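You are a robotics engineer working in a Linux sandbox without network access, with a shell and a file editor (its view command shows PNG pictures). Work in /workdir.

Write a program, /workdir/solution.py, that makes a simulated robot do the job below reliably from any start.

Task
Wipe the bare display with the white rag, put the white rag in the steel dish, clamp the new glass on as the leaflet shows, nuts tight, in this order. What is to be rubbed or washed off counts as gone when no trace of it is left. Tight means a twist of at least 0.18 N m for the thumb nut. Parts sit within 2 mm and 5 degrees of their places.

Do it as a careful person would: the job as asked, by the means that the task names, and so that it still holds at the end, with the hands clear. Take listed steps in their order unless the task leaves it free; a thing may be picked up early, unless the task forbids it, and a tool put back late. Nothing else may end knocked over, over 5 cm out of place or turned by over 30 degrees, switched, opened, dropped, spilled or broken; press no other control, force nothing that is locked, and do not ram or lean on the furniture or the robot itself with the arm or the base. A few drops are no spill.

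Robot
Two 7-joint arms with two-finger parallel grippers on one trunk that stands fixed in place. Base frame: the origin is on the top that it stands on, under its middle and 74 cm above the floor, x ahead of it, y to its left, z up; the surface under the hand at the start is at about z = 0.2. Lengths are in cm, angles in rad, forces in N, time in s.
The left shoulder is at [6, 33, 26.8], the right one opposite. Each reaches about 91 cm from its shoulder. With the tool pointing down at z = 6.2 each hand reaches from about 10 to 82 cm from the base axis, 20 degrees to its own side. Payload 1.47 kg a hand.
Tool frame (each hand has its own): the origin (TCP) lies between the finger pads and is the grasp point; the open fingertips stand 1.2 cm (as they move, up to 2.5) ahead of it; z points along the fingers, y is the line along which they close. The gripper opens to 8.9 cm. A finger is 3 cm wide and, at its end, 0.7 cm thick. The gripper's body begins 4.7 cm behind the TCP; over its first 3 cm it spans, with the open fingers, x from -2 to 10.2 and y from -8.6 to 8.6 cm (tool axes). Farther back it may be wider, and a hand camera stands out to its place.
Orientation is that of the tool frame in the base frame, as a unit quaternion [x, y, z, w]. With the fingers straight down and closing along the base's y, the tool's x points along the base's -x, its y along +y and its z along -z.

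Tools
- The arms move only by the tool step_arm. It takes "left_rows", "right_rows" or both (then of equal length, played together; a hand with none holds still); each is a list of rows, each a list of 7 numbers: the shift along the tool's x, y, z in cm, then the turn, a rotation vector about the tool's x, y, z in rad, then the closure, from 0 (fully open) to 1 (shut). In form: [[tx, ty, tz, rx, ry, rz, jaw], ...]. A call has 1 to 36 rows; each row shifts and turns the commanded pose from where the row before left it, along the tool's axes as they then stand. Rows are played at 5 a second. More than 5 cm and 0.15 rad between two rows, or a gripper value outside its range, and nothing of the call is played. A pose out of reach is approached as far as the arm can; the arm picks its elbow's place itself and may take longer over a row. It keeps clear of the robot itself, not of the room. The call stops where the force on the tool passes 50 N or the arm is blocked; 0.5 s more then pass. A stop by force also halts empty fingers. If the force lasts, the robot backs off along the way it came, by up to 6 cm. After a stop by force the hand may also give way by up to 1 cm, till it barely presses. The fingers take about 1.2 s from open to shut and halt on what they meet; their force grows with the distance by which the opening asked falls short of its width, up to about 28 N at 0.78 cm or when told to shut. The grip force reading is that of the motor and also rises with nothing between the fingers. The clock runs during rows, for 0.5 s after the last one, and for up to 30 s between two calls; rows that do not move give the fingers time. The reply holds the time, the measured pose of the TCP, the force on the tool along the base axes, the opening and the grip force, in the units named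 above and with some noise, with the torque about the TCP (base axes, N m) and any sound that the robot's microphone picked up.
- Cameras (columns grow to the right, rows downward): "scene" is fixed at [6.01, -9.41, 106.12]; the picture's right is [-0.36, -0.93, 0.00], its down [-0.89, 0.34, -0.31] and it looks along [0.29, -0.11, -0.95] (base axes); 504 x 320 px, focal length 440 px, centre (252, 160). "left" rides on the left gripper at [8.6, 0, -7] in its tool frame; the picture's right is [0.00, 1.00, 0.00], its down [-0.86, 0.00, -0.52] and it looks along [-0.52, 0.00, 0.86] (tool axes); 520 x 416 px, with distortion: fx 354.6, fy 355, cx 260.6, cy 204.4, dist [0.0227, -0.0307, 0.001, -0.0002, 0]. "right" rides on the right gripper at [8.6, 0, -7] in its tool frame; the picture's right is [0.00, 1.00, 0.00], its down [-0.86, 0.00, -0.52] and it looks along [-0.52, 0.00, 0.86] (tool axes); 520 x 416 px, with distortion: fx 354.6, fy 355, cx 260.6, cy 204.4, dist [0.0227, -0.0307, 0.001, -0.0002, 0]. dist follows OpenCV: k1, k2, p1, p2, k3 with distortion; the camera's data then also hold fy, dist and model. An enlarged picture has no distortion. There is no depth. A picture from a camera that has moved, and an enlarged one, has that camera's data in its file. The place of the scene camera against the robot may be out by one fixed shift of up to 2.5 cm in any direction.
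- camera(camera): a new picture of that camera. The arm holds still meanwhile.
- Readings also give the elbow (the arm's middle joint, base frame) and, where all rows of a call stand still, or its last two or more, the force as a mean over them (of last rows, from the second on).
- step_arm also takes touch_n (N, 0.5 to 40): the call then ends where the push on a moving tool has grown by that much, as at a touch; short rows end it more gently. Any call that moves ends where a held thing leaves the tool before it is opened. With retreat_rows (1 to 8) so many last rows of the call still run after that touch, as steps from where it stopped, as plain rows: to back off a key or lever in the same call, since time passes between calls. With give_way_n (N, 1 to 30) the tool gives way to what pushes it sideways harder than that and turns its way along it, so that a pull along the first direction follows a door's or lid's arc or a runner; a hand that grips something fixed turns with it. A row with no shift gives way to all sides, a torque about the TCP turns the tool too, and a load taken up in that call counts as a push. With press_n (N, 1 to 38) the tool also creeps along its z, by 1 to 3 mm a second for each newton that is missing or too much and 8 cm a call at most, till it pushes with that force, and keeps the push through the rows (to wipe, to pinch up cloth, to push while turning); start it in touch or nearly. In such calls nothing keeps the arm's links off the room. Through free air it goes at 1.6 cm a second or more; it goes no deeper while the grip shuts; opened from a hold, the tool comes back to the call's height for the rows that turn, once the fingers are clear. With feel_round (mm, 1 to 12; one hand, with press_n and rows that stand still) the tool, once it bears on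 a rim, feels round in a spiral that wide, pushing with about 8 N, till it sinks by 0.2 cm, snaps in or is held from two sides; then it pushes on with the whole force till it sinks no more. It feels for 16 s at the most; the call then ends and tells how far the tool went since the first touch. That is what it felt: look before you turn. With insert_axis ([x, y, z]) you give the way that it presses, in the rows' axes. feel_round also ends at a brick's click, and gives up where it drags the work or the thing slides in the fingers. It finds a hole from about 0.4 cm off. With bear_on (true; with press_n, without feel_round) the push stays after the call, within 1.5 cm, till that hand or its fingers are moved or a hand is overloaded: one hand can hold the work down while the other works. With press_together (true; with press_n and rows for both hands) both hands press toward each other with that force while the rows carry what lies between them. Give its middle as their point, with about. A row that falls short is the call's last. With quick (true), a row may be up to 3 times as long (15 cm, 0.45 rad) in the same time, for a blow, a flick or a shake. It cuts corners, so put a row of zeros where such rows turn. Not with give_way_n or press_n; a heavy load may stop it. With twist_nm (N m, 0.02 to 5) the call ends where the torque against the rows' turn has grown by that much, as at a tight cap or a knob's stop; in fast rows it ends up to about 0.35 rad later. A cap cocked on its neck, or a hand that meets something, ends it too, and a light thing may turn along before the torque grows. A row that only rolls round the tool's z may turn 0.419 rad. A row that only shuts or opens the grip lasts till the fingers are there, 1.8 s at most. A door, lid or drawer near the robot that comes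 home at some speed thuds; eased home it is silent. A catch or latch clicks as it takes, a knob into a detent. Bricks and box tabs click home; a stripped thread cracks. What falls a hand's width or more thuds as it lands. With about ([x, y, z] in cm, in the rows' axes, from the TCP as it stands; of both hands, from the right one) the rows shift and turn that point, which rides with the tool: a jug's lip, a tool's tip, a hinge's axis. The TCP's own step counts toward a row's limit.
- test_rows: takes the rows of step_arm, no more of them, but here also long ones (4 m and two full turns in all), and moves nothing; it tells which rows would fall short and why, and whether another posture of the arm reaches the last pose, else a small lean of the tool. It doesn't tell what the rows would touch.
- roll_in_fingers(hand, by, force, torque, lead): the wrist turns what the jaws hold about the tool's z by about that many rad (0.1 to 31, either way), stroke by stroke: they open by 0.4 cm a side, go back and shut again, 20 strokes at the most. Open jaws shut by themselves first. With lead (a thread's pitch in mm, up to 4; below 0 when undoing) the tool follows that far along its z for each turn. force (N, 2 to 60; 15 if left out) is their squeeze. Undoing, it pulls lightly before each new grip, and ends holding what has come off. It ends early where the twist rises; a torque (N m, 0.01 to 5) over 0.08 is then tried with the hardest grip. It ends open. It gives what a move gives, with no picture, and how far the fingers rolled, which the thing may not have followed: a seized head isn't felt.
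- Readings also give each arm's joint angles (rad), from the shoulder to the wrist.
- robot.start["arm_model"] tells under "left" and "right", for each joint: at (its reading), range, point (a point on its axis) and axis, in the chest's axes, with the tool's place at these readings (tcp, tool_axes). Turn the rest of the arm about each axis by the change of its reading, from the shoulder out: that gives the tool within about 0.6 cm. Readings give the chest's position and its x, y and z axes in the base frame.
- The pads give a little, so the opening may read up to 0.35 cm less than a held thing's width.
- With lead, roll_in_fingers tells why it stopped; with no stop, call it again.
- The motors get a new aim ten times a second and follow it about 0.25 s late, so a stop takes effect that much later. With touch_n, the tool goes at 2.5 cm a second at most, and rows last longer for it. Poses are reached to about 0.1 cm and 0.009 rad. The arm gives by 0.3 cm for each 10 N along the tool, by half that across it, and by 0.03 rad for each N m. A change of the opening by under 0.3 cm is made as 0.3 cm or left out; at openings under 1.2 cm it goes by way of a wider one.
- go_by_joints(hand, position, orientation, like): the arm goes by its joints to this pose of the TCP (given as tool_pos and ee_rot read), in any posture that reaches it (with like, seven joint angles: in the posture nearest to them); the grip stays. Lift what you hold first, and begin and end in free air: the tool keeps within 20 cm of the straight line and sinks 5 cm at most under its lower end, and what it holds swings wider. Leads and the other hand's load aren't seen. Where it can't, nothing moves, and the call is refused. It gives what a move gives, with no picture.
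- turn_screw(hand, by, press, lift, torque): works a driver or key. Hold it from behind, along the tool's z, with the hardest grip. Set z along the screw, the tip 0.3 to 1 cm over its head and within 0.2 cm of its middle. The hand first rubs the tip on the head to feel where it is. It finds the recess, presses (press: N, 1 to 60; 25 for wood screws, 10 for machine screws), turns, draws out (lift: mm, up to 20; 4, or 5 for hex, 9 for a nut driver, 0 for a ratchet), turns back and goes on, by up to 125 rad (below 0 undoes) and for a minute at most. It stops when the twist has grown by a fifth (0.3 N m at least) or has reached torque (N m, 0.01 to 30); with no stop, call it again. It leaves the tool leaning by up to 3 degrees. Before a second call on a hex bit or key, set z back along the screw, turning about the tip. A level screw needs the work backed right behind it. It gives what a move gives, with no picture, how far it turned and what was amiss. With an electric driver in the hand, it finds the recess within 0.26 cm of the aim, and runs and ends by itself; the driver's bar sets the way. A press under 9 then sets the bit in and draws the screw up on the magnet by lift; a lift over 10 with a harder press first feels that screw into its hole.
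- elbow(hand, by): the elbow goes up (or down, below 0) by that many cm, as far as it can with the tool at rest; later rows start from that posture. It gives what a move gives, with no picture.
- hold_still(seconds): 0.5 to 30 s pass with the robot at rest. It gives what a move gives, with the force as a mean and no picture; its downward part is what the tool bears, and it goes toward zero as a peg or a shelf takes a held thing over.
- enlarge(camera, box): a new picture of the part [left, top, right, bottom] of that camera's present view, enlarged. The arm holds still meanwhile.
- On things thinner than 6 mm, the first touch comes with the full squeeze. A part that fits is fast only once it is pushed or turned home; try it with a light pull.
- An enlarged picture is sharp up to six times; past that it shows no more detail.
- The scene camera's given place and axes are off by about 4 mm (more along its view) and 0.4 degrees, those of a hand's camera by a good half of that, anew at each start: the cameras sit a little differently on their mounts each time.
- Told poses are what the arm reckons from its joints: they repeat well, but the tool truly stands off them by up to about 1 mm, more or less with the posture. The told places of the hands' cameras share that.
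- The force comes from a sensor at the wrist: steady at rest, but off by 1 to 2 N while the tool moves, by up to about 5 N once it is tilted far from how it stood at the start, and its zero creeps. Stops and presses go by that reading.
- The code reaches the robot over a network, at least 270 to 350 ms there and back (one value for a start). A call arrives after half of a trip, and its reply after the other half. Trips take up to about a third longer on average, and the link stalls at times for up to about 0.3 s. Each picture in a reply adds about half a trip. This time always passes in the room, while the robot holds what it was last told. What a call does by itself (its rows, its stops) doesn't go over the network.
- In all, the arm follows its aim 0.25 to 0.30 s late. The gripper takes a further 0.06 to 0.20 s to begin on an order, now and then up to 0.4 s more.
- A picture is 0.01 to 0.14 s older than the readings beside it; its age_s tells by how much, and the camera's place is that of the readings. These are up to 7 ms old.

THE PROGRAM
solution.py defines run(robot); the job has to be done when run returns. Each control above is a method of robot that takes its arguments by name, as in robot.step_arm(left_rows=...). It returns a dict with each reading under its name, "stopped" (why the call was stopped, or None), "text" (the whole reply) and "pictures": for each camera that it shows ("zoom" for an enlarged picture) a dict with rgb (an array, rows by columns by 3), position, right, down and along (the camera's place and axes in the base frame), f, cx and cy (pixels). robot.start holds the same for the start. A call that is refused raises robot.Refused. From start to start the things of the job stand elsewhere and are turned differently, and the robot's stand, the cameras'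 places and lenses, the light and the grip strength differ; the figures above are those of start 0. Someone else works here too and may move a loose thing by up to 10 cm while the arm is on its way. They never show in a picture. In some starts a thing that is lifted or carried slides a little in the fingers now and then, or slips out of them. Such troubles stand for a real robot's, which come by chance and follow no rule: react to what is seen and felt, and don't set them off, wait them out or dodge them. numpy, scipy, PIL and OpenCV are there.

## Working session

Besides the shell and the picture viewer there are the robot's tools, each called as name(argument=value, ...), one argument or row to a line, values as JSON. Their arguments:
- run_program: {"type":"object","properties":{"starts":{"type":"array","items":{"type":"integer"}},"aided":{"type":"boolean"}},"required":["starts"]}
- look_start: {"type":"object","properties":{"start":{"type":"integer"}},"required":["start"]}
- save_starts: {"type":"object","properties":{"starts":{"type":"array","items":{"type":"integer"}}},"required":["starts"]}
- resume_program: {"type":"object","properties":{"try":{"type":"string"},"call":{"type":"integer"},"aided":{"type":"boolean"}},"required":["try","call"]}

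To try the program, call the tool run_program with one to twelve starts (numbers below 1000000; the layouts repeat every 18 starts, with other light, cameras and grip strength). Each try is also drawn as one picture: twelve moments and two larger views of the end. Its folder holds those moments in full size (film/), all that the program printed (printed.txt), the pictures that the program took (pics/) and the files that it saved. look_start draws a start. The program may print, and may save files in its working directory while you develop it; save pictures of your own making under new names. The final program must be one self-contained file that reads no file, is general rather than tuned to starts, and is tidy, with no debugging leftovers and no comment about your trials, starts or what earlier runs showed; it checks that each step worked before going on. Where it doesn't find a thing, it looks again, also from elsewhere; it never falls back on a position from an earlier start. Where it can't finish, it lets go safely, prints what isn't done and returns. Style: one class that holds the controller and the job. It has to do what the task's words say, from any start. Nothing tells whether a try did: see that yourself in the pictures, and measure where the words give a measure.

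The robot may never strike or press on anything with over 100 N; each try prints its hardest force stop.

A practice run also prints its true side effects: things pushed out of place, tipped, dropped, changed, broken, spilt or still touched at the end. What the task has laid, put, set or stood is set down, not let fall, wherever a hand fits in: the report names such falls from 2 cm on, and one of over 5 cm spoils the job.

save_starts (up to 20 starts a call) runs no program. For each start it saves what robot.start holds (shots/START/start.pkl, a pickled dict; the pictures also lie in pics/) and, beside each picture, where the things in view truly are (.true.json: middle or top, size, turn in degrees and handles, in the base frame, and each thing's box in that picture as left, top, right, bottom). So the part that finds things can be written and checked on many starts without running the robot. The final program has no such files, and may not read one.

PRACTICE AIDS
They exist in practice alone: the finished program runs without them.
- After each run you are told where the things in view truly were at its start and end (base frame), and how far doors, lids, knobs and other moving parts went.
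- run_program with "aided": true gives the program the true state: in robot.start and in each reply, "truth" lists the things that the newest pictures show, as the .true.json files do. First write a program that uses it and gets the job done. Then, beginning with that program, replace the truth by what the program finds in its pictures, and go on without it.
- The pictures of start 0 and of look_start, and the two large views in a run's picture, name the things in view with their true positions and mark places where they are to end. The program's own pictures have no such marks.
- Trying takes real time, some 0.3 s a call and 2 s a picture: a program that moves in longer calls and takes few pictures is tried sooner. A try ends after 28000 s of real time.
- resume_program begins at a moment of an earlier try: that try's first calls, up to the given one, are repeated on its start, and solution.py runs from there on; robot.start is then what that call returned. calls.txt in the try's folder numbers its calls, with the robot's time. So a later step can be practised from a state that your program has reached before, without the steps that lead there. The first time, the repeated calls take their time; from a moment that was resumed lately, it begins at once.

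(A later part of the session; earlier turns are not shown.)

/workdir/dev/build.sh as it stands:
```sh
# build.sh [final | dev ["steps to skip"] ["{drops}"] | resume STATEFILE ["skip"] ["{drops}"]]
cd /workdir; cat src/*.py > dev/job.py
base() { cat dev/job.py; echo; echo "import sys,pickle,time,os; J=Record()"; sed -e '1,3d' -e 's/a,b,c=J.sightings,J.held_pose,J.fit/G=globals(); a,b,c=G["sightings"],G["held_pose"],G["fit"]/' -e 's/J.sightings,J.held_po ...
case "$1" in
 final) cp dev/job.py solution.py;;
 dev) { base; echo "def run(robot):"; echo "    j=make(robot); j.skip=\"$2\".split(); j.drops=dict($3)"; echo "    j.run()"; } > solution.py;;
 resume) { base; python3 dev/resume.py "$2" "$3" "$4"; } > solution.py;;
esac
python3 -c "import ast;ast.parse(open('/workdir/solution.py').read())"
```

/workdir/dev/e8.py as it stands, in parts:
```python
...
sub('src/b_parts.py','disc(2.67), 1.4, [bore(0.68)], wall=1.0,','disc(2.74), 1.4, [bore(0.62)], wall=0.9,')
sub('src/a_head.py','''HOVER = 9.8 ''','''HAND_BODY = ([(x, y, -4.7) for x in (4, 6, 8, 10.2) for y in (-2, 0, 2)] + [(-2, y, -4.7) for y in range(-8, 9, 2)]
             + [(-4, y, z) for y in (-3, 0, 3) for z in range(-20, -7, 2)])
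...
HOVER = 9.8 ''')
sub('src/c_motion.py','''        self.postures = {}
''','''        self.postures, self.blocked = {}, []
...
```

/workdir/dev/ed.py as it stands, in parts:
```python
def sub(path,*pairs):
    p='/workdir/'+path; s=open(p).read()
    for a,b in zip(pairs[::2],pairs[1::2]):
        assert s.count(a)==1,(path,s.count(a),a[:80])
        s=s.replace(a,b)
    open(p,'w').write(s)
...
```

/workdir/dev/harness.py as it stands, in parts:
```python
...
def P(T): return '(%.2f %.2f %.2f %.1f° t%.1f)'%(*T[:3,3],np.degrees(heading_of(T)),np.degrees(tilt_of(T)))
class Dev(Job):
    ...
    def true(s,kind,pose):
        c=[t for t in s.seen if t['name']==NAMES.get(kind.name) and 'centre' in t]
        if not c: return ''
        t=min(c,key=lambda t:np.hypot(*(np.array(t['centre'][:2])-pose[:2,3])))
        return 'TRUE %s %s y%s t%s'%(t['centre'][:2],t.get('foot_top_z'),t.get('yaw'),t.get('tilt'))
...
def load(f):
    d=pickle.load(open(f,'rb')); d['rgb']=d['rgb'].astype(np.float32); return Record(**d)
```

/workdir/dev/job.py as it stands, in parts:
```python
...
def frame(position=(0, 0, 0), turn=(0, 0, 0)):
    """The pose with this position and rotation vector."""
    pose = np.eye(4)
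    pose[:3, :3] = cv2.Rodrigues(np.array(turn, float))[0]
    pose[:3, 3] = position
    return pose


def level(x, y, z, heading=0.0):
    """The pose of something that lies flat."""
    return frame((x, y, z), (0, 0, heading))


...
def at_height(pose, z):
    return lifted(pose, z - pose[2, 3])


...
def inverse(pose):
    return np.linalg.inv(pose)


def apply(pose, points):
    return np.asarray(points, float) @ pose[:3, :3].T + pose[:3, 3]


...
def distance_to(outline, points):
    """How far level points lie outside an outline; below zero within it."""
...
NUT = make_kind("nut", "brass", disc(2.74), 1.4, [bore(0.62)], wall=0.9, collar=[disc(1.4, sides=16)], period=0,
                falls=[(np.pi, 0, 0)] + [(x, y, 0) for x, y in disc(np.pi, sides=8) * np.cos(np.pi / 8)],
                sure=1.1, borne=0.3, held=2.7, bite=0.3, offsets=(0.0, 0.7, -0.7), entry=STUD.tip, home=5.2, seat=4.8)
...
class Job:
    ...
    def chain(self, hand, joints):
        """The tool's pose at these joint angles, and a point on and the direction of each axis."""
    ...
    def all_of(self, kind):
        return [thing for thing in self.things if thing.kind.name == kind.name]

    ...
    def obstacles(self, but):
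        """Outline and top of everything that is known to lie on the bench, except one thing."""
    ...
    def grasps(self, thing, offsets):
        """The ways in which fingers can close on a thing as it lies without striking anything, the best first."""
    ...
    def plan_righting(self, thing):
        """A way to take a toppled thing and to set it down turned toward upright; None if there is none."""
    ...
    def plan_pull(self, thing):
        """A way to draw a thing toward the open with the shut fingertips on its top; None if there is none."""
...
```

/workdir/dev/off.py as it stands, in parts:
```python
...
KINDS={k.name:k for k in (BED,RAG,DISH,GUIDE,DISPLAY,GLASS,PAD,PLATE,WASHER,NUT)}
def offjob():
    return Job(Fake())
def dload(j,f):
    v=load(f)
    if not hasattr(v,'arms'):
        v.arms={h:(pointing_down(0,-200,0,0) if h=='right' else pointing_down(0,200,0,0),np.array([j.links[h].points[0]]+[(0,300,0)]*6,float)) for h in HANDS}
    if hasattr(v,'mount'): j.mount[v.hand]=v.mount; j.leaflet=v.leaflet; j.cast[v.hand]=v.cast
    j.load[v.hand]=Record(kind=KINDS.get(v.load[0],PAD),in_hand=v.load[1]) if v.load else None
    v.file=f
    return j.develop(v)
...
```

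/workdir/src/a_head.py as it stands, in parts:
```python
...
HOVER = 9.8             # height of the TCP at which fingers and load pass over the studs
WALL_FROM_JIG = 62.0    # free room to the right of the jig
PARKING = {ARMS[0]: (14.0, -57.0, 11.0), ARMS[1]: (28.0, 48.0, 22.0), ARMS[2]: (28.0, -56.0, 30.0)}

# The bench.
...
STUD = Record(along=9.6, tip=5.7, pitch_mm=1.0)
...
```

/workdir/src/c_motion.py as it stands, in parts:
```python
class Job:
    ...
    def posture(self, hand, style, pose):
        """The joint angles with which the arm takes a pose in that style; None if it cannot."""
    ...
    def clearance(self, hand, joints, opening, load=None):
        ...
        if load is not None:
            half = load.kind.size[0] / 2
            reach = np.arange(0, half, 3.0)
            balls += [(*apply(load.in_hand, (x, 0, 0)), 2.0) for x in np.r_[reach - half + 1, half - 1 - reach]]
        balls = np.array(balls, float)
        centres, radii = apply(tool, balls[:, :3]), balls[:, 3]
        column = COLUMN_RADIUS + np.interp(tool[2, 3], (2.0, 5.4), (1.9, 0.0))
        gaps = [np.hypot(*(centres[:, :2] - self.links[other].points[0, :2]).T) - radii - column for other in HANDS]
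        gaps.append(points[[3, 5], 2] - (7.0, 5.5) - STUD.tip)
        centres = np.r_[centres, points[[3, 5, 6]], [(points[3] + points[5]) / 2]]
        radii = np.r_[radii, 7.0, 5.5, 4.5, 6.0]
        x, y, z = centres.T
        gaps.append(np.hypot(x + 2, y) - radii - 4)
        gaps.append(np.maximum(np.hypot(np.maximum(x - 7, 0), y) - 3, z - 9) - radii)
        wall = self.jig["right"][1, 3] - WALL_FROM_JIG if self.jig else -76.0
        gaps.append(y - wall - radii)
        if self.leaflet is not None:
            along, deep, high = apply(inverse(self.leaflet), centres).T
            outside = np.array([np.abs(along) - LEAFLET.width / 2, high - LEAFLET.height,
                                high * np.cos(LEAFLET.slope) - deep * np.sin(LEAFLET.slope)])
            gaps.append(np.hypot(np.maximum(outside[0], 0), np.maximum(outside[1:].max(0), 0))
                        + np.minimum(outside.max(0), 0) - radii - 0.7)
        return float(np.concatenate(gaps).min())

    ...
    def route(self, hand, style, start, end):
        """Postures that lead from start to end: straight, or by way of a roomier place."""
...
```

```bash
cd /workdir && for r in 030_start424 031_start421 032_start420; do echo "#### $r"; cut -c1-210 runs/$r/log.txt; done
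```

```text
#### 030_start424
[ 108.6|    1] == place_on_jig guide #5
[ 116.4|   19]   examine 2 end guide True (42.04 -42.21 1.93 -160.5° t89.7) 0.61+0.97/1.00 0.61+0.97/1.00 0.39+0.80/1.00  TRUE [42.7, -42.2] [0.2, 3.5] y-81.0 t90
[ 116.4|   21]   RIGHT ('right', 'upright') goal (41.58 -41.58 1.38 135.0° t78.5) [-0.86  1.11  0.53  1.41 -0.    1.86 -2.64]
[ 139.6|   48]   take ('right', 'upright') (42.92 -42.14 3.11 4.6° t8.6) open 8.2 merit 2.55 off 0.0  
[ 148.3|   59]   grip 6.79 16.3 (42.93 -42.15 3.12 4.5° t8.7) [0.0, 0.0, 0.7]
[ 163.4|   90]   lower to 3.63 free 3.70 part 3.07
[ 165.9|   94]   lower to 0.23 touch 2.50 part 1.86
[ 189.0|  133]   examine 4 end guide True (42.01 -42.07 0.27 -45.0° t0.0) 0.93+0.92/1.00 0.88+0.94/1.00 0.88+0.92/1.00  TRUE [42.0, -42.1] [0.2, 1.4] y135.0 t0
[ 198.7|  146]   verify 5 True (42.05 -42.11 0.23 -44.9° t0.4) 0.93/1.00
[ 198.7|  146]   take ('right', 'folded') (42.01 -42.07 2.39 135.0° t0.0) open 8.2 merit 3.97 off 0.0  
[ 207.7|  158]   grip 6.79 16.6 (42.04 -42.09 2.38 135.1° t0.0) [0.1, 0.1, 1.4]
[ 209.4|  164]   hold 6 (0.08 -0.09 -0.00 -0.2° t0.4) 0.90/1.00 at (41.97 -42.22 7.59 -45.0° t0.4) TRUE [42.0, -42.1] [7.6, 8.8] y135.0 t0
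[ 217.4|  185]   hold 7 (-0.06 0.12 0.05 0.0° t0.4) 0.86/1.00 at (27.80 -26.54 3.16 90.2° t0.4) TRUE [27.8, -26.6] [3.1, 4.4] y-90.0 t0
[ 222.2|  194]   lower to 3.04 touch 3.56 part 1.41
[ 225.2|  201]   sits 8 True (-0.01 0.05 0.06 0.4° t0.4) 0.90/1.00 TRUE [28.0, -26.5] [1.4, 2.6] y-90.0 t0
The job is done.
#### 031_start421
[ 229.3|    2] == place_on_jig display #6
[ 257.8|   55]   examine 4 display True (28.35 0.60 1.13 30.7° t21.1) 0.69+0.90/1.00 0.69+0.90/1.00 0.69+0.89/1.00  TRUE [28.4, 0.6] [0.2, 2.4] y31.0 t19
[ 257.8|   67]   PULL (('left', 'upright'), '(28.32 0.64 3.84 30.7° t0.0)', array([1.5, 0. ]))
[ 288.8|  104]   lower to 2.84 touch 3.95 
[ 301.0|  136]   examine 6 display True (29.73 0.89 1.18 34.0° t18.1) 0.55+0.91/1.00 0.58+0.83/1.00 0.58+0.83/1.00  TRUE [29.7, 0.9] [0.2, 2.5] y34.0 t18
[ 301.0|  148]   PULL (('left', 'upright'), '(29.70 0.93 3.90 34.0° t0.0)', array([5.27, 2.18]))
[ 330.7|  182]   lower to 2.90 touch 4.06 
[ 352.8|  226]   examine 8 display True (34.92 2.79 1.42 33.1° t9.4) 0.61+0.83/1.00 0.61+0.82/1.00 0.63+0.77/1.00  TRUE [34.8, 2.9] [0.2, 2.8] y33.0 t10
[ 364.1|  240]   verify 9 True (34.76 2.92 1.29 33.2° t9.3) 0.85/0.84
[ 364.1|  240]   take ('left', 'upright') (34.13 2.24 3.57 33.1° t9.4) open 7.1 merit 2.60 off -1.3  
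[ 372.2|  251]   grip 5.13 0.4 (34.23 2.21 3.53 33.2° t9.5) [-0.1, -0.7, 1.4]
[ 373.7|  253]   grip 7.13 0.0 (34.12 2.25 3.53 33.2° t9.5) [-0.7, -0.4, 0.8]
Mishap: the fingers did not close on the display.
[ 387.1|  280]   examine 11 display True (34.58 3.21 1.38 31.2° t15.8) 0.82+0.79/1.00 0.82+0.78/1.00 0.82+0.77/1.00  TRUE [34.6, 3.1] [0.1, 2.8] y31.0 t13
[ 400.7|  299]   verify 12 True (34.58 3.15 1.35 31.1° t15.2) 0.93/0.81
[ 400.7|  299]   take ('left', 'upright') (32.25 2.48 3.84 31.2° t15.8) open 7.1 merit -1.23 off -2.6 FEEL 
[ 407.9|  309]   lower to 3.01 touch 3.54 
[ 410.4|  313]   grip 5.13 0.1 (32.29 2.50 3.81 31.0° t15.8) [-0.6, -0.4, 0.7]
[ 411.8|  315]   grip 7.13 0.2 (32.29 2.50 3.80 31.0° t15.8) [-0.7, -0.3, 0.6]
Mishap: the fingers did not close on the display.
[ 424.2|  341]   examine 14 display True (34.73 3.01 1.32 29.6° t10.1) 0.78+0.97/1.00 0.78+0.97/1.00 0.78+0.97/1.00  TRUE [34.8, 3.0] [0.2, 2.8] y30.0 t10
[ 439.1|  359]   verify 15 True (34.68 2.98 1.32 29.7° t9.9) 1.00/0.74
[ 439.1|  359]   take ('left', 'upright') (31.94 1.55 3.66 29.6° t10.1) open 7.1 merit -0.30 off -3.5 FEEL RELAY
[ 446.8|  368]   lower to 2.84 touch 2.90 
[ 450.1|  373]   grip 5.71 21.3 (31.91 1.53 3.17 29.8° t10.3) [-0.3, -0.1, 1.0]
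[ 451.8|  378]   hold 16 (-0.18 0.04 0.43 -0.5° t1.6) 1.00/0.81 at (34.55 3.01 7.90 29.4° t9.3) TRUE [34.8, 3.1] [6.7, 9.4] y29.0 t10
[ 465.6|  403]   lower to 4.88 free 4.93 part 3.05
[ 468.9|  408]   lower to 1.48 touch 3.07 part 1.21
[ 472.1|  412]   aside (34.77 2.91 1.21 29.9° t0.0)
[ 477.3|  418]    posture off 0.28 [0.8  0.03 0.   2.42 0.   0.69 1.32] [ 1.08  0.03 -0.27  2.42  0.01  0.69  1.32]
[ 477.3|  420]   confirm 17 display True (34.13 2.52 1.21 31.4° t0.3) 0.79+0.50/1.00  TRUE [34.9, 3.0] [0.2, 2.8] y30.0 t10
[ 477.3|  420]   take ('left', 'upright') (34.77 2.91 3.47 29.9° t0.0) open 7.1 merit 1.01 off -0.0 FEEL 
[ 487.9|  433]   grip 5.77 26.7 (34.15 2.49 3.50 31.4° t0.2) [-0.6, -0.1, 0.7]
[ 489.6|  438]   hold 18 (0.94 0.01 0.03 -1.5° t9.9) 0.89/1.00 at (34.93 3.07 7.71 29.9° t9.8) TRUE [34.9, 3.0] [6.5, 9.2] y30.0 t10
Mishap: the display hangs askew in the fingers.
[ 498.0|  453]   lower to 5.14 free 5.16 part 3.02
[ 502.0|  461]   lower to 1.72 touch 2.63 part 0.50
[ 505.1|  465]   aside (39.98 14.00 0.20 0.0° t0.0)
[ 507.9|  470]   confirm 19 display True (39.95 14.07 0.17 1.0° t0.1) 0.38+0.97/1.00  TRUE [40.0, 14.0] [0.2, 0.5] y1.0 t0
[ 507.9|  470]   take ('left', 'upright') (39.98 14.00 2.37 0.0° t0.0) open 7.1 merit 2.29 off -0.0 FEEL 
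[ 515.8|  479]   lower to 1.54 touch 2.06 
[ 519.0|  483]   grip 5.68 21.5 (39.96 14.04 2.43 0.9° t0.1) [-0.1, -1.6, 3.0]
[ 520.7|  488]   hold 20 (-0.04 0.04 -0.08 0.0° t0.2) 0.93/1.00 at (39.91 14.17 7.62 0.9° t0.2) TRUE [40.0, 14.1] [7.6, 7.9] y1.0 t0
[ 526.1|  500]   hold 21 (0.02 -0.07 0.09 -0.0° t0.3) 0.96/1.00 at (27.95 -14.95 3.06 -89.8° t0.2) TRUE [28.0, -15.0] [3.0, 3.3] y-90.0 t0
[ 530.5|  506]   lower to 3.58 touch 4.02 part 1.86
[ 533.5|  511]   sits 22 True (-0.03 0.02 0.01 -0.4° t0.5) 0.82/1.00 TRUE [28.0, -15.0] [1.8, 2.1] y-90.0 t0
The job is done.
#### 032_start420
[ 613.2|    2] == place_on_jig nut #12
[ 628.5|   42]   examine 2 nut True (32.77 -3.87 0.29 104.8° t0.0) 0.52+0.93/1.00 0.47+0.94/1.00 0.47+0.93/1.00  TRUE [32.9, -3.9] [0.2, 1.6] y105.0 t0
[ 647.9|   63]   verify 3 True (32.77 -3.88 0.29 104.8° t0.1) 0.96/1.00
[ 647.9|   63]   take ('left', 'upright') (32.77 -3.87 2.98 -75.2° t0.0) open 4.2 merit 4.20 off 0.0  
[ 657.9|   75]   grip 2.79 24.8 (32.77 -3.89 3.03 -75.0° t0.2) [-0.2, 0.1, 0.5]
[ 659.9|   79]   hold 4 (-0.05 -0.04 -0.01 -0.0° t0.4) 1.00/1.00 at (32.71 -3.83 7.07 -75.0° t0.4) TRUE [32.8, -3.9] [7.0, 8.4] y105.0 t0
[ 668.0|   89]   hold 5 (-0.02 0.10 0.01 0.0° t0.8) 1.00/1.00 at (22.90 -34.47 6.28 0.0° t0.6) TRUE [23.0, -34.5] [6.2, 7.7] y-180.0 t0
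[ 672.9|   94]   lower to 7.00 touch 7.64 part 4.86
[ 675.8|   98]   sits 6 True (0.02 -0.01 0.10 0.0° t0.3) 0.96/1.00 TRUE [23.0, -34.6] [4.8, 6.2] y180.0 t0
The job is done.
```

```bash
cd /workdir && STEPS=1 sh dev/build.sh resume "028_420:13+ 028_423:7+ 028_424:12+ 028_431:13+ 028_430:9+ 028_422:13+"
```

```text
runs/028_start420/state13.st resume call 339 time 682.9
runs/028_start423/state07.st resume call 106 time 233.6
runs/028_start424/state12.st resume call 319 time 680.4
runs/028_start431/state13.st resume call 320 time 594.5
runs/028_start430/state09.st resume call 203 time 396.5
runs/028_start422/state13.st resume call 437 time 869.0
```

resume_program(
  try="028_start420",
  call=339,
  aided=true,
)

```text
start 420: the program ran to its end; ended at 868 s after 70 calls; force stops 0; side effects: none; picture: runs/033_start420/film.png
truly, at the start (base frame, cm): white rag middle [33.9, -31.3, 1.5], its own corners [[35.6, -28.7, 2.2], [36.4, -29.4, 1.6], [36.2, -29.4, 1.0], [34.9, -29.1, 0.5]], 31% lying open; bare display middle [17.1, -1.6, 1.5], turned 1.0 degrees; dish top [36.5, -19.8, 0.6], turned -90.0 degrees; end guide middle [42.1, -62.2, 0.8], turned -79.0 degrees; cover glass middle [16.9, 9.4, 1.4], turned 1.0 degrees; silicone pad middle [24.6, -44.9, 0.6], turned -82.0 degrees; nylon washer middle [47.0, -44.5, 0.5], turned -71.0 degrees; nylon washer middle [33.1, -43.6, 0.5], turned 71.0 degrees; thumb nut middle [32.9, -3.9, 0.9], turned 105.0 degrees; thumb nut middle [27.8, 0.9, 0.9], turned 0.0 degrees; leaflet middle [57.6, -16.4, 13.5], turned -85.0 degrees; steel dish middle [36.5, -19.8, 1.3], turned -90.0 degrees; stock carton middle [60.1, 26.4, 7.5], turned 3.0 degrees; stock carton middle [60.3, 26.7, 4.5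], turned 0.0 degrees; stock carton middle [60.5, 27.0, 1.5], turned -2.0 degrees; glass rest middle [17.0, 4.4, 0.8], turned -89.0 degrees
truly, at the end (base frame, cm): white rag middle [33.9, -31.3, 1.5], its own corners [[35.6, -28.7, 2.2], [36.4, -29.4, 1.6], [36.2, -29.4, 1.0], [34.9, -29.1, 0.5]], 31% lying open; dish top [36.5, -19.8, 0.6], turned -90.0 degrees; end guide middle [23.0, -31.6, 2.0], turned -90.0 degrees; silicone pad middle [23.0, -25.0, 2.6], turned -90.0 degrees; pressure plate middle [23.0, -25.0, 3.3], turned 90.0 degrees; nylon washer middle [22.9, -15.3, 4.0], turned 67.0 degrees; thumb nut middle [23.0, -15.4, 5.5], turned -112.0 degrees; steel dish middle [36.5, -19.8, 1.3], turned -90.0 degrees; glass rest middle [17.0, 4.4, 0.8], turned -89.0 degrees; leaflet middle [57.6, -16.4, 13.5], turned -85.0 degrees; stock carton middle [60.5, 26.2, 7.5], turned 3.0 degrees; stock carton middle [60.6, 26.6, 4.5], turned 1.0 degrees; stock carton middle [60.7, 26.9, 1.5], turned -2.0 degrees
The job is done.
```

resume_program(
  try="028_start424",
  call=319,
  aided=true,
)

```text
start 424: the program ran to its end; ended at 927 s after 92 calls; force stops 0; side effects: none; picture: runs/034_start424/film.png
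truly, at the start (base frame, cm): white rag middle [38.9, -26.3, 1.5], its own corners [[40.6, -23.7, 2.2], [41.4, -24.4, 1.6], [41.2, -24.4, 1.0], [39.9, -24.1, 0.5]], 31% lying open; bare display middle [27.9, 0.8, 1.5], turned 24.0 degrees; dish top [41.5, -14.8, 0.6], turned -90.0 degrees; end guide middle [41.0, -42.4, 0.8], turned -4.0 degrees; cover glass middle [23.4, 10.8, 1.4], turned 24.0 degrees; silicone pad middle [32.8, -41.3, 0.6], turned -96.0 degrees; pressure plate middle [22.6, -53.2, 0.6], turned 103.0 degrees; nylon washer middle [49.6, -32.9, 0.5], turned -119.0 degrees; thumb nut middle [43.4, 9.8, 0.9], turned -111.0 degrees; thumb nut middle [40.5, -2.2, 0.9], turned 111.0 degrees; leaflet middle [65.1, -22.6, 13.5], turned -93.0 degrees; glass rest middle [25.5, 6.3, 0.8], turned -66.0 degrees; steel dish middle [41.5, -14.8, 1.3], turned -90.0 degrees; heat tape roll middle [68.5, -72.0, 1.0], turned -90.0 degrees
truly, at the end (base frame, cm): white rag middle [38.9, -26.3, 1.5], its own corners [[40.6, -23.7, 2.2], [41.4, -24.4, 1.6], [41.2, -24.4, 1.0], [39.9, -24.1, 0.5]], 31% lying open; end guide middle [42.7, -42.2, 1.8], turned -81.0 degrees; cover glass middle [25.4, -7.5, 1.6], turned 25.0 degrees; silicone pad middle [28.0, -19.9, 2.2], turned -90.0 degrees; pressure plate middle [28.0, -20.1, 3.0], turned 90.0 degrees; nylon washer middle [28.0, -29.6, 3.5], turned 135.0 degrees; thumb nut middle [43.4, 9.8, 0.9], turned -111.0 degrees; thumb nut middle [28.0, -29.6, 5.5], turned 112.0 degrees; steel dish middle [41.5, -14.8, 1.3], turned -90.0 degrees; leaflet middle [65.1, -22.6, 13.5], turned -93.0 degrees; glass rest middle [25.5, 6.3, 0.8], turned -66.0 degrees
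Mishap: the left arm could not get to its place.
Mishap: the left arm could not get to its place.
The job is done.
```

```bash
cd /workdir && for r in 033_start420 034_start424; do echo "#### $r"; cut -c1-200 runs/$r/log.txt; done; ls runs/033_start420/film
```

```text
#### 033_start420
[ 684.3|    1] == place_on_jig nut #13
[ 703.9|   39]   examine 4 nut True (30.01 7.59 1.69 -11.8° t2.5) 0.58+0.90/1.00 0.58+0.90/1.00 0.58+0.90/1.00  TRUE [30.1, 7.6] [0.2, 1.6] y-72.0 t180
[ 703.9|   40]   RIGHT ('left', 'upright') goal (30.00 7.07 1.31 -90.0° t78.5) [-1.43  1.31  0.95  2.89 -0.05  0.09 -2.1 ]
[ 721.1|   56]   take ('left', 'upright') (29.61 7.62 2.90 179.8° t8.6) open 4.2 merit 2.44 off -0.1 FEEL 
[ 728.8|   64]   lower to 2.29 touch 2.77 
[ 732.3|   69]   grip 2.6 16.1 (29.61 7.59 2.86 179.9° t8.5) [-1.2, 1.8, 3.9]
[ 743.1|   89]   lower to 3.98 free 4.04 part 3.05
[ 746.0|   93]   lower to 0.58 touch 2.46 part 1.47
[ 762.7|  126]   examine 6 nut True (30.04 9.16 1.73 179.0° t89.3) 0.30+0.81/1.00 0.30+0.81/1.00 0.30+0.81/1.00  TRUE [30.1, 8.5] [-0.3, 3.3] y0.0 t90
[ 762.7|  126]   RIGHT ('left', 'upright') goal (29.34 9.34 1.31 -135.0° t78.5) [-0.96  1.15  1.02  2.3  -0.04  1.02 -2.16]
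[ 788.0|  148]   take ('left', 'upright') (30.03 7.84 3.47 -90.4° t8.6) open 4.2 merit 3.85 off -0.0  
[ 797.1|  157]   grip 2.6 16.1 (29.99 7.83 3.44 -90.6° t8.6) [-0.2, 0.5, 0.6]
[ 808.1|  174]   lower to 3.90 free 3.82 part 2.92
[ 811.2|  180]   lower to 0.50 touch 2.64 part 1.71
[ 825.4|  213]   examine 8 nut True (30.30 9.76 0.44 -139.6° t0.0) 0.50+0.89/1.00 0.45+0.90/1.00 0.45+0.89/1.00  TRUE [30.3, 9.8] [0.2, 1.6] y-68.0 t0
[ 843.6|  230]   verify 9 True (30.36 9.77 0.39 -139.6° t0.1) 0.94/1.00
[ 843.6|  230]   take ('right', 'folded') (30.30 9.76 3.22 130.4° t0.0) open 4.2 merit 4.20 off -0.0  
[ 853.3|  240]   grip 2.6 16.0 (30.27 9.75 3.19 130.2° t0.1) [-0.2, 0.2, -0.2]
[ 855.1|  244]   hold 10 (-0.13 -0.09 -0.10 -0.0° t1.7) 0.85/1.00 at (30.44 9.68 6.93 130.3° t1.8) TRUE [30.4, 9.7] [6.8, 8.2] y-71.0 t0
[ 859.9|  254]   hold 11 (0.03 -0.05 -0.00 -0.0° t0.6) 0.92/1.00 at (23.03 -15.37 6.18 90.5° t0.8) TRUE [22.9, -15.4] [6.0, 7.5] y-111.0 t0
[ 864.6|  260]   lower to 7.19 touch 7.86 part 4.99
[ 867.3|  266]   sits 12 True (-0.02 -0.08 0.12 -0.0° t0.3) 1.00/0.96 TRUE [23.0, -15.4] [4.8, 6.2] y-112.0 t0
The job is done.
#### 034_start424
[ 679.2|    1] == place_on_jig nut #12
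[ 704.5|   43]   examine 4 nut True (41.40 0.59 1.64 -99.8° t1.6) 0.53+0.96/0.81 0.53+0.95/0.81 0.53+0.95/0.81  TRUE [41.3, 0.5] [0.2, 1.6] y-148.0 t180
[ 704.5|   43]   RIGHT ('left', 'upright') goal (41.34 -0.66 1.31 -135.0° t78.5) [-0.55  1.34  1.04  1.73 -0.    1.15 -2.04]
[ 719.0|   57]   take ('left', 'upright') (41.00 0.60 2.90 -179.4° t8.6) open 4.2 merit 2.22 off -0.1 FEEL 
[ 726.7|   64]   lower to 2.29 touch 2.81 
[ 729.4|   67]   grip 2.61 12.5 (41.00 0.57 2.93 -179.3° t8.5) [-0.3, -0.1, 0.6]
Mishap: the left arm could not get to its place.
[ 739.4|   86]   lower to 6.18 free 6.22 part 3.04
[ 743.8|   94]   lower to 2.08 touch 3.08 part -0.10
[ 747.1|   98]   aside (39.98 -0.04 0.20 -0.3° t0.0)
[ 756.3|  121]   examine 6 nut True (39.84 0.02 1.64 -6.0° t0.5) 0.55+0.96/1.00 0.55+0.95/1.00 0.55+0.95/1.00  
[ 756.3|  122]   RIGHT ('left', 'upright') goal (38.00 -2.93 1.31 -90.0° t78.5) [-0.96  1.49  1.09  2.58  0.   -0.09 -1.92]
[ 772.5|  135]   take ('left', 'upright') (39.57 -0.22 2.90 -139.2° t8.6) open 4.2 merit 2.20 off -0.1 FEEL 
[ 780.1|  142]   lower to 2.29 touch 2.81 
[ 783.5|  147]   grip 2.61 13.8 (39.56 -0.22 2.95 -139.3° t8.4) [-1.2, 0.4, 2.8]
Mishap: the left arm could not get to its place.
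[ 792.6|  164]   lower to 6.18 free 6.21 part 3.02
[ 797.1|  171]   lower to 2.08 touch 3.11 part -0.07
[ 800.4|  175]   aside (40.00 -0.00 0.20 -0.2° t0.0)
[ 810.6|  197]   examine 8 nut True (39.91 0.06 1.63 -0.9° t0.2) 0.52+0.94/1.00 0.52+0.94/1.00 0.52+0.93/1.00  
[ 810.6|  198]   RIGHT ('right', 'upright') goal (38.00 -2.93 1.31 -90.0° t78.5) [ 1.45  1.34 -0.72  1.04  0.    1.93  2.39]
[ 840.6|  228]   take ('right', 'upright') (40.16 -0.22 2.90 -47.5° t8.6) open 4.2 merit 0.85 off -0.1 FEEL 
[ 848.1|  235]   lower to 2.29 touch 2.82 
[ 850.8|  239]   grip 2.61 13.9 (40.14 -0.15 2.94 -47.3° t8.4) [-0.5, 0.2, 1.2]
[ 863.5|  263]   lower to 4.00 free 4.07 part 3.07
[ 866.4|  267]   lower to 0.60 touch 2.53 part 1.52
[ 883.8|  299]   examine 10 nut True (38.08 0.24 0.27 -90.0° t0.0) 0.61+0.92/1.00 0.56+0.92/1.00 0.56+0.92/1.00  TRUE [38.0, 0.2] [0.2, 1.6] y-112.0 t0
[ 898.4|  311]   verify 11 True (38.06 0.21 0.31 -90.0° t0.1) 0.96/1.00
[ 898.4|  311]   take ('left', 'upright') (38.08 0.24 2.98 -135.0° t0.0) open 4.2 merit 4.19 off 0.0  
[ 908.3|  322]   grip 2.57 13.3 (38.08 0.22 2.95 -134.8° t0.1) [-0.2, -0.1, 0.1]
[ 910.0|  327]   hold 12 (-0.07 0.04 0.00 0.0° t0.4) 0.94/1.00 at (38.15 0.27 7.01 -134.8° t0.4) TRUE [38.0, 0.2] [7.0, 8.4] y-112.0 t0
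[ 918.4|  345]   hold 13 (0.09 -0.07 0.03 0.0° t0.8) 0.92/1.00 at (28.17 -29.47 6.19 90.0° t0.9) TRUE [28.1, -29.4] [6.2, 7.6] y112.0 t0
[ 923.3|  353]   lower to 7.08 touch 7.54 part 4.79
[ 926.1|  358]   sits 14 True (-0.02 0.02 0.07 0.0° t0.2) 1.00/1.00 TRUE [28.0, -29.6] [4.8, 6.2] y112.0 t0
The job is done.
00_610s.png
01_643s.png
02_643s.png
03_677s.png
04_719s.png
05_719s.png
06_758s.png
07_758s.png
08_799s.png
09_842s.png
10_842s.png
11_868s.png
```

View /workdir/runs/033_start420/film.png

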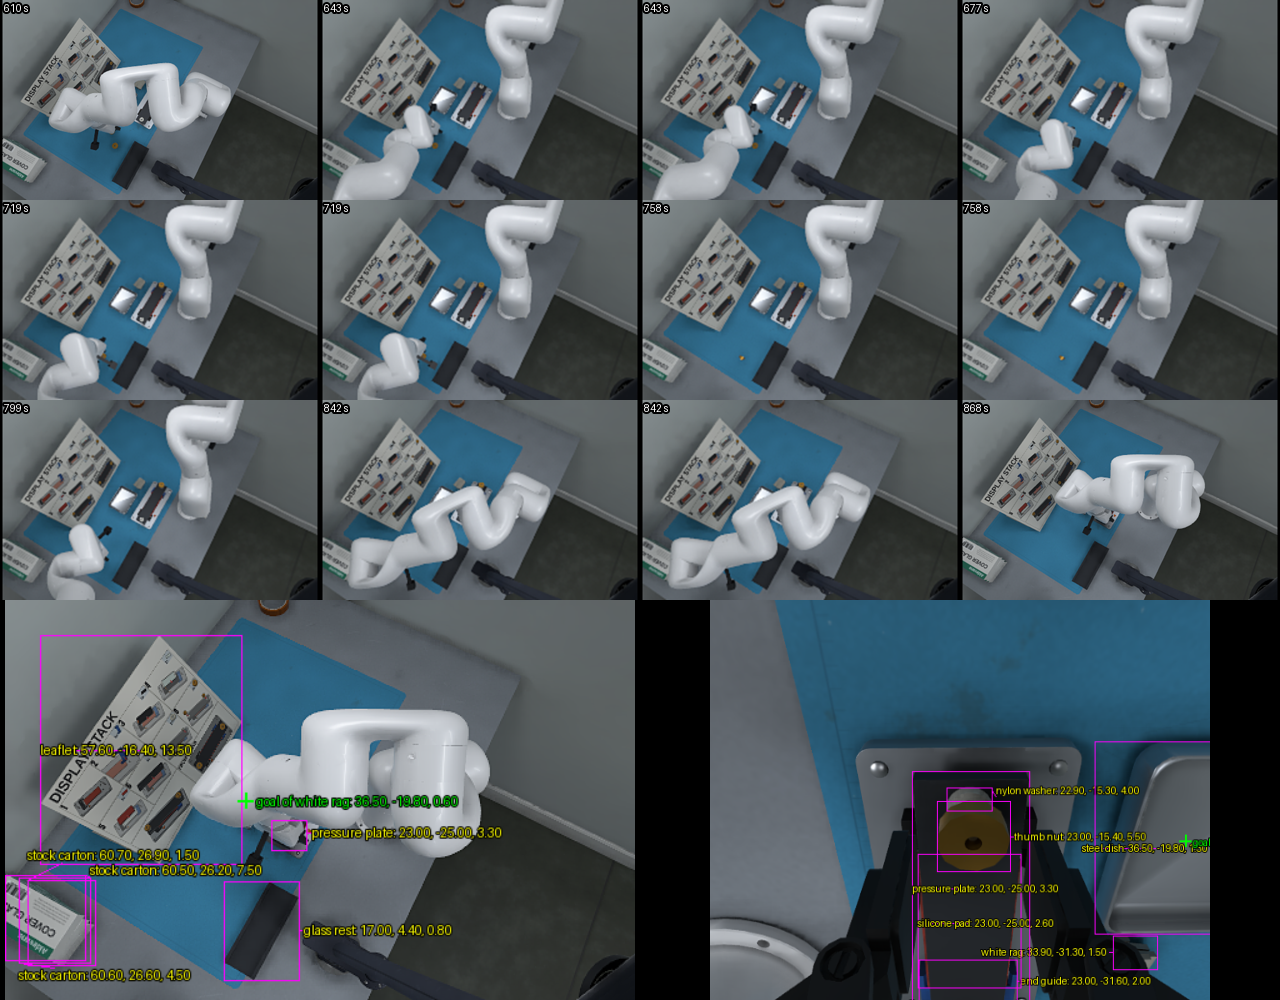

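```bash
cd /workdir/dev && python3 - <<'E'
from off import *
import json
j=offjob()
v=dload(j,glob.glob('/workdir/runs/033_start420/v002*')[0])
for f in glob.glob('/workdir/shots/0/*scene*.true.json')+glob.glob('/workdir/shots/0/pics/*scene*.true.json'):
    d=json.load(open(f)); d=d if isinstance(d,list) else d.get('things',d)
    for t in d:
        if t['name'] in('stock carton','heat tape roll','leaflet','white rag'): print({k:t[k] for k in t if k in('name','centre','size','yaw')})
    print(sorted({t['name'] for t in d}))
print(pickle.load(open('/workdir/runs/033_start420/state13.st','rb'))['mat'] if 0 else '')
for h,q in (('left',[-1.43,1.31,0.95,2.89,-0.05,0.09,-2.1]),('left',[-0.96,1.15,1.02,2.3,-0.04,1.02,-2.16]),('right',[1.45,1.34,-0.72,1.04,0,1.93,2.39]),('right',[-0.86,1.11,0.53,1.41,0,1.86,-2.64]),('left',[-0.55,1.34,1.04,1.73,0,1.15,-2.04])):
    T,p,a=j.chain(h,np.array(q)); print(h,T[:3,3],T[:3,2],'elbow',p[3],'j5',p[4],'j6',p[5],'j7',p[6])
E
```

```text
{'name': 'white rag', 'centre': [38.9, -31.4, 1.5]}
{'name': 'leaflet', 'centre': [61.4, -36.8, 13.5], 'size': [42.0, 19.3, 26.5], 'yaw': -101.0}
{'name': 'stock carton', 'centre': [65.1, 26.4, 7.5], 'size': [19.0, 10.0, 3.0], 'yaw': 3.0}
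{'name': 'stock carton', 'centre': [65.3, 26.7, 4.5], 'size': [19.0, 10.0, 3.0], 'yaw': 0.0}
['bare display', 'cover glass', 'dish', 'end guide', 'glass rest', 'leaflet', 'nylon washer', 'pressure plate', 'silicone pad', 'steel dish', 'stock carton', 'thumb nut', 'white rag']

left [29.82 10.05  2.14] [-0.   -0.94 -0.35] elbow [14.34 61.21 31.41] j5 [23.34 31.87 14.34] j6 [23.34 31.87 14.34] j7 [29.87 24.09  7.36]
left [30.91 11.15  2.15] [-0.67 -0.66 -0.34] elbow [25.67 53.26 36.26] j5 [41.94 30.88 14.63] j6 [41.94 30.88 14.63] j7 [40.92 21.03  7.3 ]
right [38.31  0.16  2.58] [-0.   -0.94 -0.35] elbow [12.99 -4.21 29.66] j5 [33.12 21.33 16.41] j6 [33.12 21.33 16.41] j7 [38.32 14.19  7.83]
right [ 42.64 -42.9    1.75] [-0.66  0.67 -0.34] elbow [ 26.43 -52.7   35.77] j5 [ 54.73 -60.36  16.45] j6 [ 54.73 -60.36  16.45] j7 [ 52.53 -52.92   6.87]
left [43.7   1.45  2.39] [-0.66 -0.67 -0.35] elbow [33.22 44.36 30.92] j5 [54.32 21.83 14.16] j6 [54.32 21.83 14.16] j7 [53.58 11.42  7.61]
```

```bash
cd /workdir/dev && python3 - <<'E'
from ed import *
sub('src/a_head.py','''WALL_FROM_JIG = 62.0    # free room to the right of the jig
''','''WALL_FROM_JIG = 62.0    # free room to the right of the jig
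STOCK = Record(from_jig=26.0, height=10.0)  # the back of the bench, which the wrist stays over or in front of
''')
sub('src/c_motion.py','''        gaps.append(points[[3, 5], 2] - (7.0, 5.5) - STUD.tip)
        centres = np.r_[centres, points[[3, 5, 6]], [(points[3] + points[5]) / 2]]
        radii = np.r_[radii, 7.0, 5.5, 4.5, 6.0]
''','''        links = np.r_[points[[3, 5, 6]], [(points[3] + points[5]) / 2], apply(tool, [(0, 0, -27)])]
        girths = np.array([7.0, 5.5, 4.5, 6.0, 5.0])
        stock, wall = self.jig["right"][:2, 3] + (STOCK.from_jig, -WALL_FROM_JIG) if self.jig else (49.0, -76.0)
        gaps.append(np.maximum(stock - links[:, 0], links[:, 2] - STOCK.height) - girths)
        gaps.append((links[:, 2] - girths - STUD.tip)[[0, 1, 3]])
        centres, radii = np.r_[centres, links], np.r_[radii, girths]
''','''        wall = self.jig["right"][1, 3] - WALL_FROM_JIG if self.jig else -76.0
''','')
E
sh build.sh final; cat > p2.py <<'E'
from off import *
import __main__,time
rng=np.random.default_rng(1)
def state(f):
    d=pickle.load(open(f,'rb')); j=offjob(); vars(j).update(d)
    for t in j.things: t.kind=KINDS[t.kind.name]
    return j
if __name__=='__main__':
  R=[]
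  for run in (420,421,424,426,429,430):
    j=state(f'/workdir/runs/028_start{run}/state12.st'); t=j.all_of(NUT)[0]
    for k in range(8):
        x,y=rng.uniform(20,50),j.jig['right'][1,3]+rng.uniform(-42,40)
        if min(distance_to(o,np.array([x,y])) for o,_ in j.obstacles(t))<1.4: continue
        flip=k%2; t.pose=level(x,y,0.2+(0.45 if flip else 1.35),rng.uniform(-3,3))@frame(turn=(0,np.pi/(2-flip),0))@inverse(NUT.middle); t.examined=True
        t0=time.time(); p=j.plan_righting(t); t1=time.time()-t0
        if p is None: q=j.plan_pull(t); print(run,'%.0f %.0f'%(x,y),flip,'none',len(j.grasps(t,NUT.offsets)),'pull',q and q.shift[:2,3],'%.0fs'%t1); continue
        a=j.posture(*p.arm,at_height(p.pose,HOVER)); h=p.arm[0]; j.load[h]=Record(kind=NUT,in_hand=p.in_hand); j.state[h+'_width']=2.7; out=[]
        for z in (HOVER,14,18,22):
            b=j.posture(*p.arm,at_height(p.goal@inverse(p.in_hand),z)); w=None if b is None else j.route(*p.arm,a,b); out.append('x' if b is None else w and len(w))
        j.load[h]=None; print(run,'%.0f %.0f'%(x,y),flip,p.arm,P(p.goal),out,'%.0fs'%t1)
E
python3 p2.py
```

```text
420 35 11 0 ('left', 'upright') (36.93 12.00 1.31 0.0° t78.5) [2, 1, 'x', 'x'] 1s
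420 48 -41 1 ('right', 'upright') (48.66 -41.34 1.31 45.0° t78.5) [None, 1, 1, 1] 1s
420 45 -33 0 none 6 pull [1.5 0. ] 16s
420 36 -40 0 ('right', 'upright') (36.00 -39.07 1.31 90.0° t78.5) [1, 1, 1, 1] 0s
420 26 -46 1 ('right', 'upright') (26.00 -45.07 1.31 90.0° t78.5) [2, 1, 'x', 'x'] 1s
421 49 22 1 ('left', 'upright') (50.66 21.34 1.31 -45.0° t78.5) [None, 1, 1, 1] 1s
421 36 -34 0 ('right', 'upright') (36.00 -33.07 1.31 90.0° t78.5) [2, 1, 1, 1] 0s
421 49 -15 1 ('right', 'upright') (46.00 -21.07 1.31 90.0° t78.5) [1, 1, 1, 1] 4s
421 39 7 0 ('left', 'upright') (40.00 5.07 1.31 -90.0° t78.5) [None, 1, 1, 1] 0s
421 48 -54 1 ('right', 'upright') (48.93 -52.00 1.31 0.0° t78.5) [None, 1, 1, 1] 1s
421 34 -52 0 ('right', 'folded') (34.00 -52.93 1.31 -90.0° t78.5) [None, 2, 2, 2] 0s
424 43 -50 0 ('right', 'upright') (42.66 -49.34 1.31 45.0° t78.5) [1, 1, 1, 1] 0s
424 40 3 1 ('left', 'upright') (40.00 1.07 1.31 -90.0° t78.5) [None, 1, 1, 1] 1s
424 44 -46 0 none 0 pull [2. 0.] 0s
424 46 -23 0 ('right', 'upright') (46.00 -25.07 1.31 90.0° t78.5) [1, 1, 1, 1] 0s
424 20 -9 1 ('left', 'upright') (40.00 -4.93 1.31 -90.0° t78.5) [None, None, 1, 1] 1s
426 45 -34 0 ('right', 'upright') (46.00 -33.07 1.31 90.0° t78.5) [2, 1, 1, 1] 0s
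426 39 9 1 ('left', 'upright') (40.00 7.07 1.31 -90.0° t78.5) [1, 1, 1, 1] 1s
426 47 -22 1 ('right', 'upright') (46.00 -21.07 1.31 90.0° t78.5) [1, 1, 1, 1] 1s
426 48 11 1 ('left', 'upright') (46.00 11.07 1.31 -90.0° t78.5) [None, 1, 1, 1] 1s
426 40 -37 0 ('right', 'upright') (40.00 -37.07 1.31 90.0° t78.5) [1, 1, 1, 1] 1s
429 22 6 0 ('left', 'upright') (38.00 5.07 1.31 -90.0° t78.5) [1, 1, 1, 1] 1s
429 31 -36 1 ('right', 'upright') (32.00 -35.07 1.31 90.0° t78.5) [2, 1, 1, 1] 1s
429 20 -41 1 ('right', 'folded') (28.00 -54.93 1.31 -90.0° t78.5) [None, 2, 1, 1] 6s
430 44 -29 0 none 6 pull [1.5 0. ] 16s
430 26 25 1 ('left', 'upright') (25.34 22.66 1.31 135.0° t78.5) [2, 1, 'x', 'x'] 1s
430 28 -51 0 ('right', 'upright') (28.66 -49.34 1.31 45.0° t78.5) [2, 1, 1, 1] 0s
430 43 0 1 ('left', 'upright') (42.00 1.07 1.31 -90.0° t78.5) [None, 1, 1, 1] 1s
430 38 12 0 ('left', 'upright') (38.93 10.00 1.31 0.0° t78.5) [1, 1, 1, 1] 0s
```

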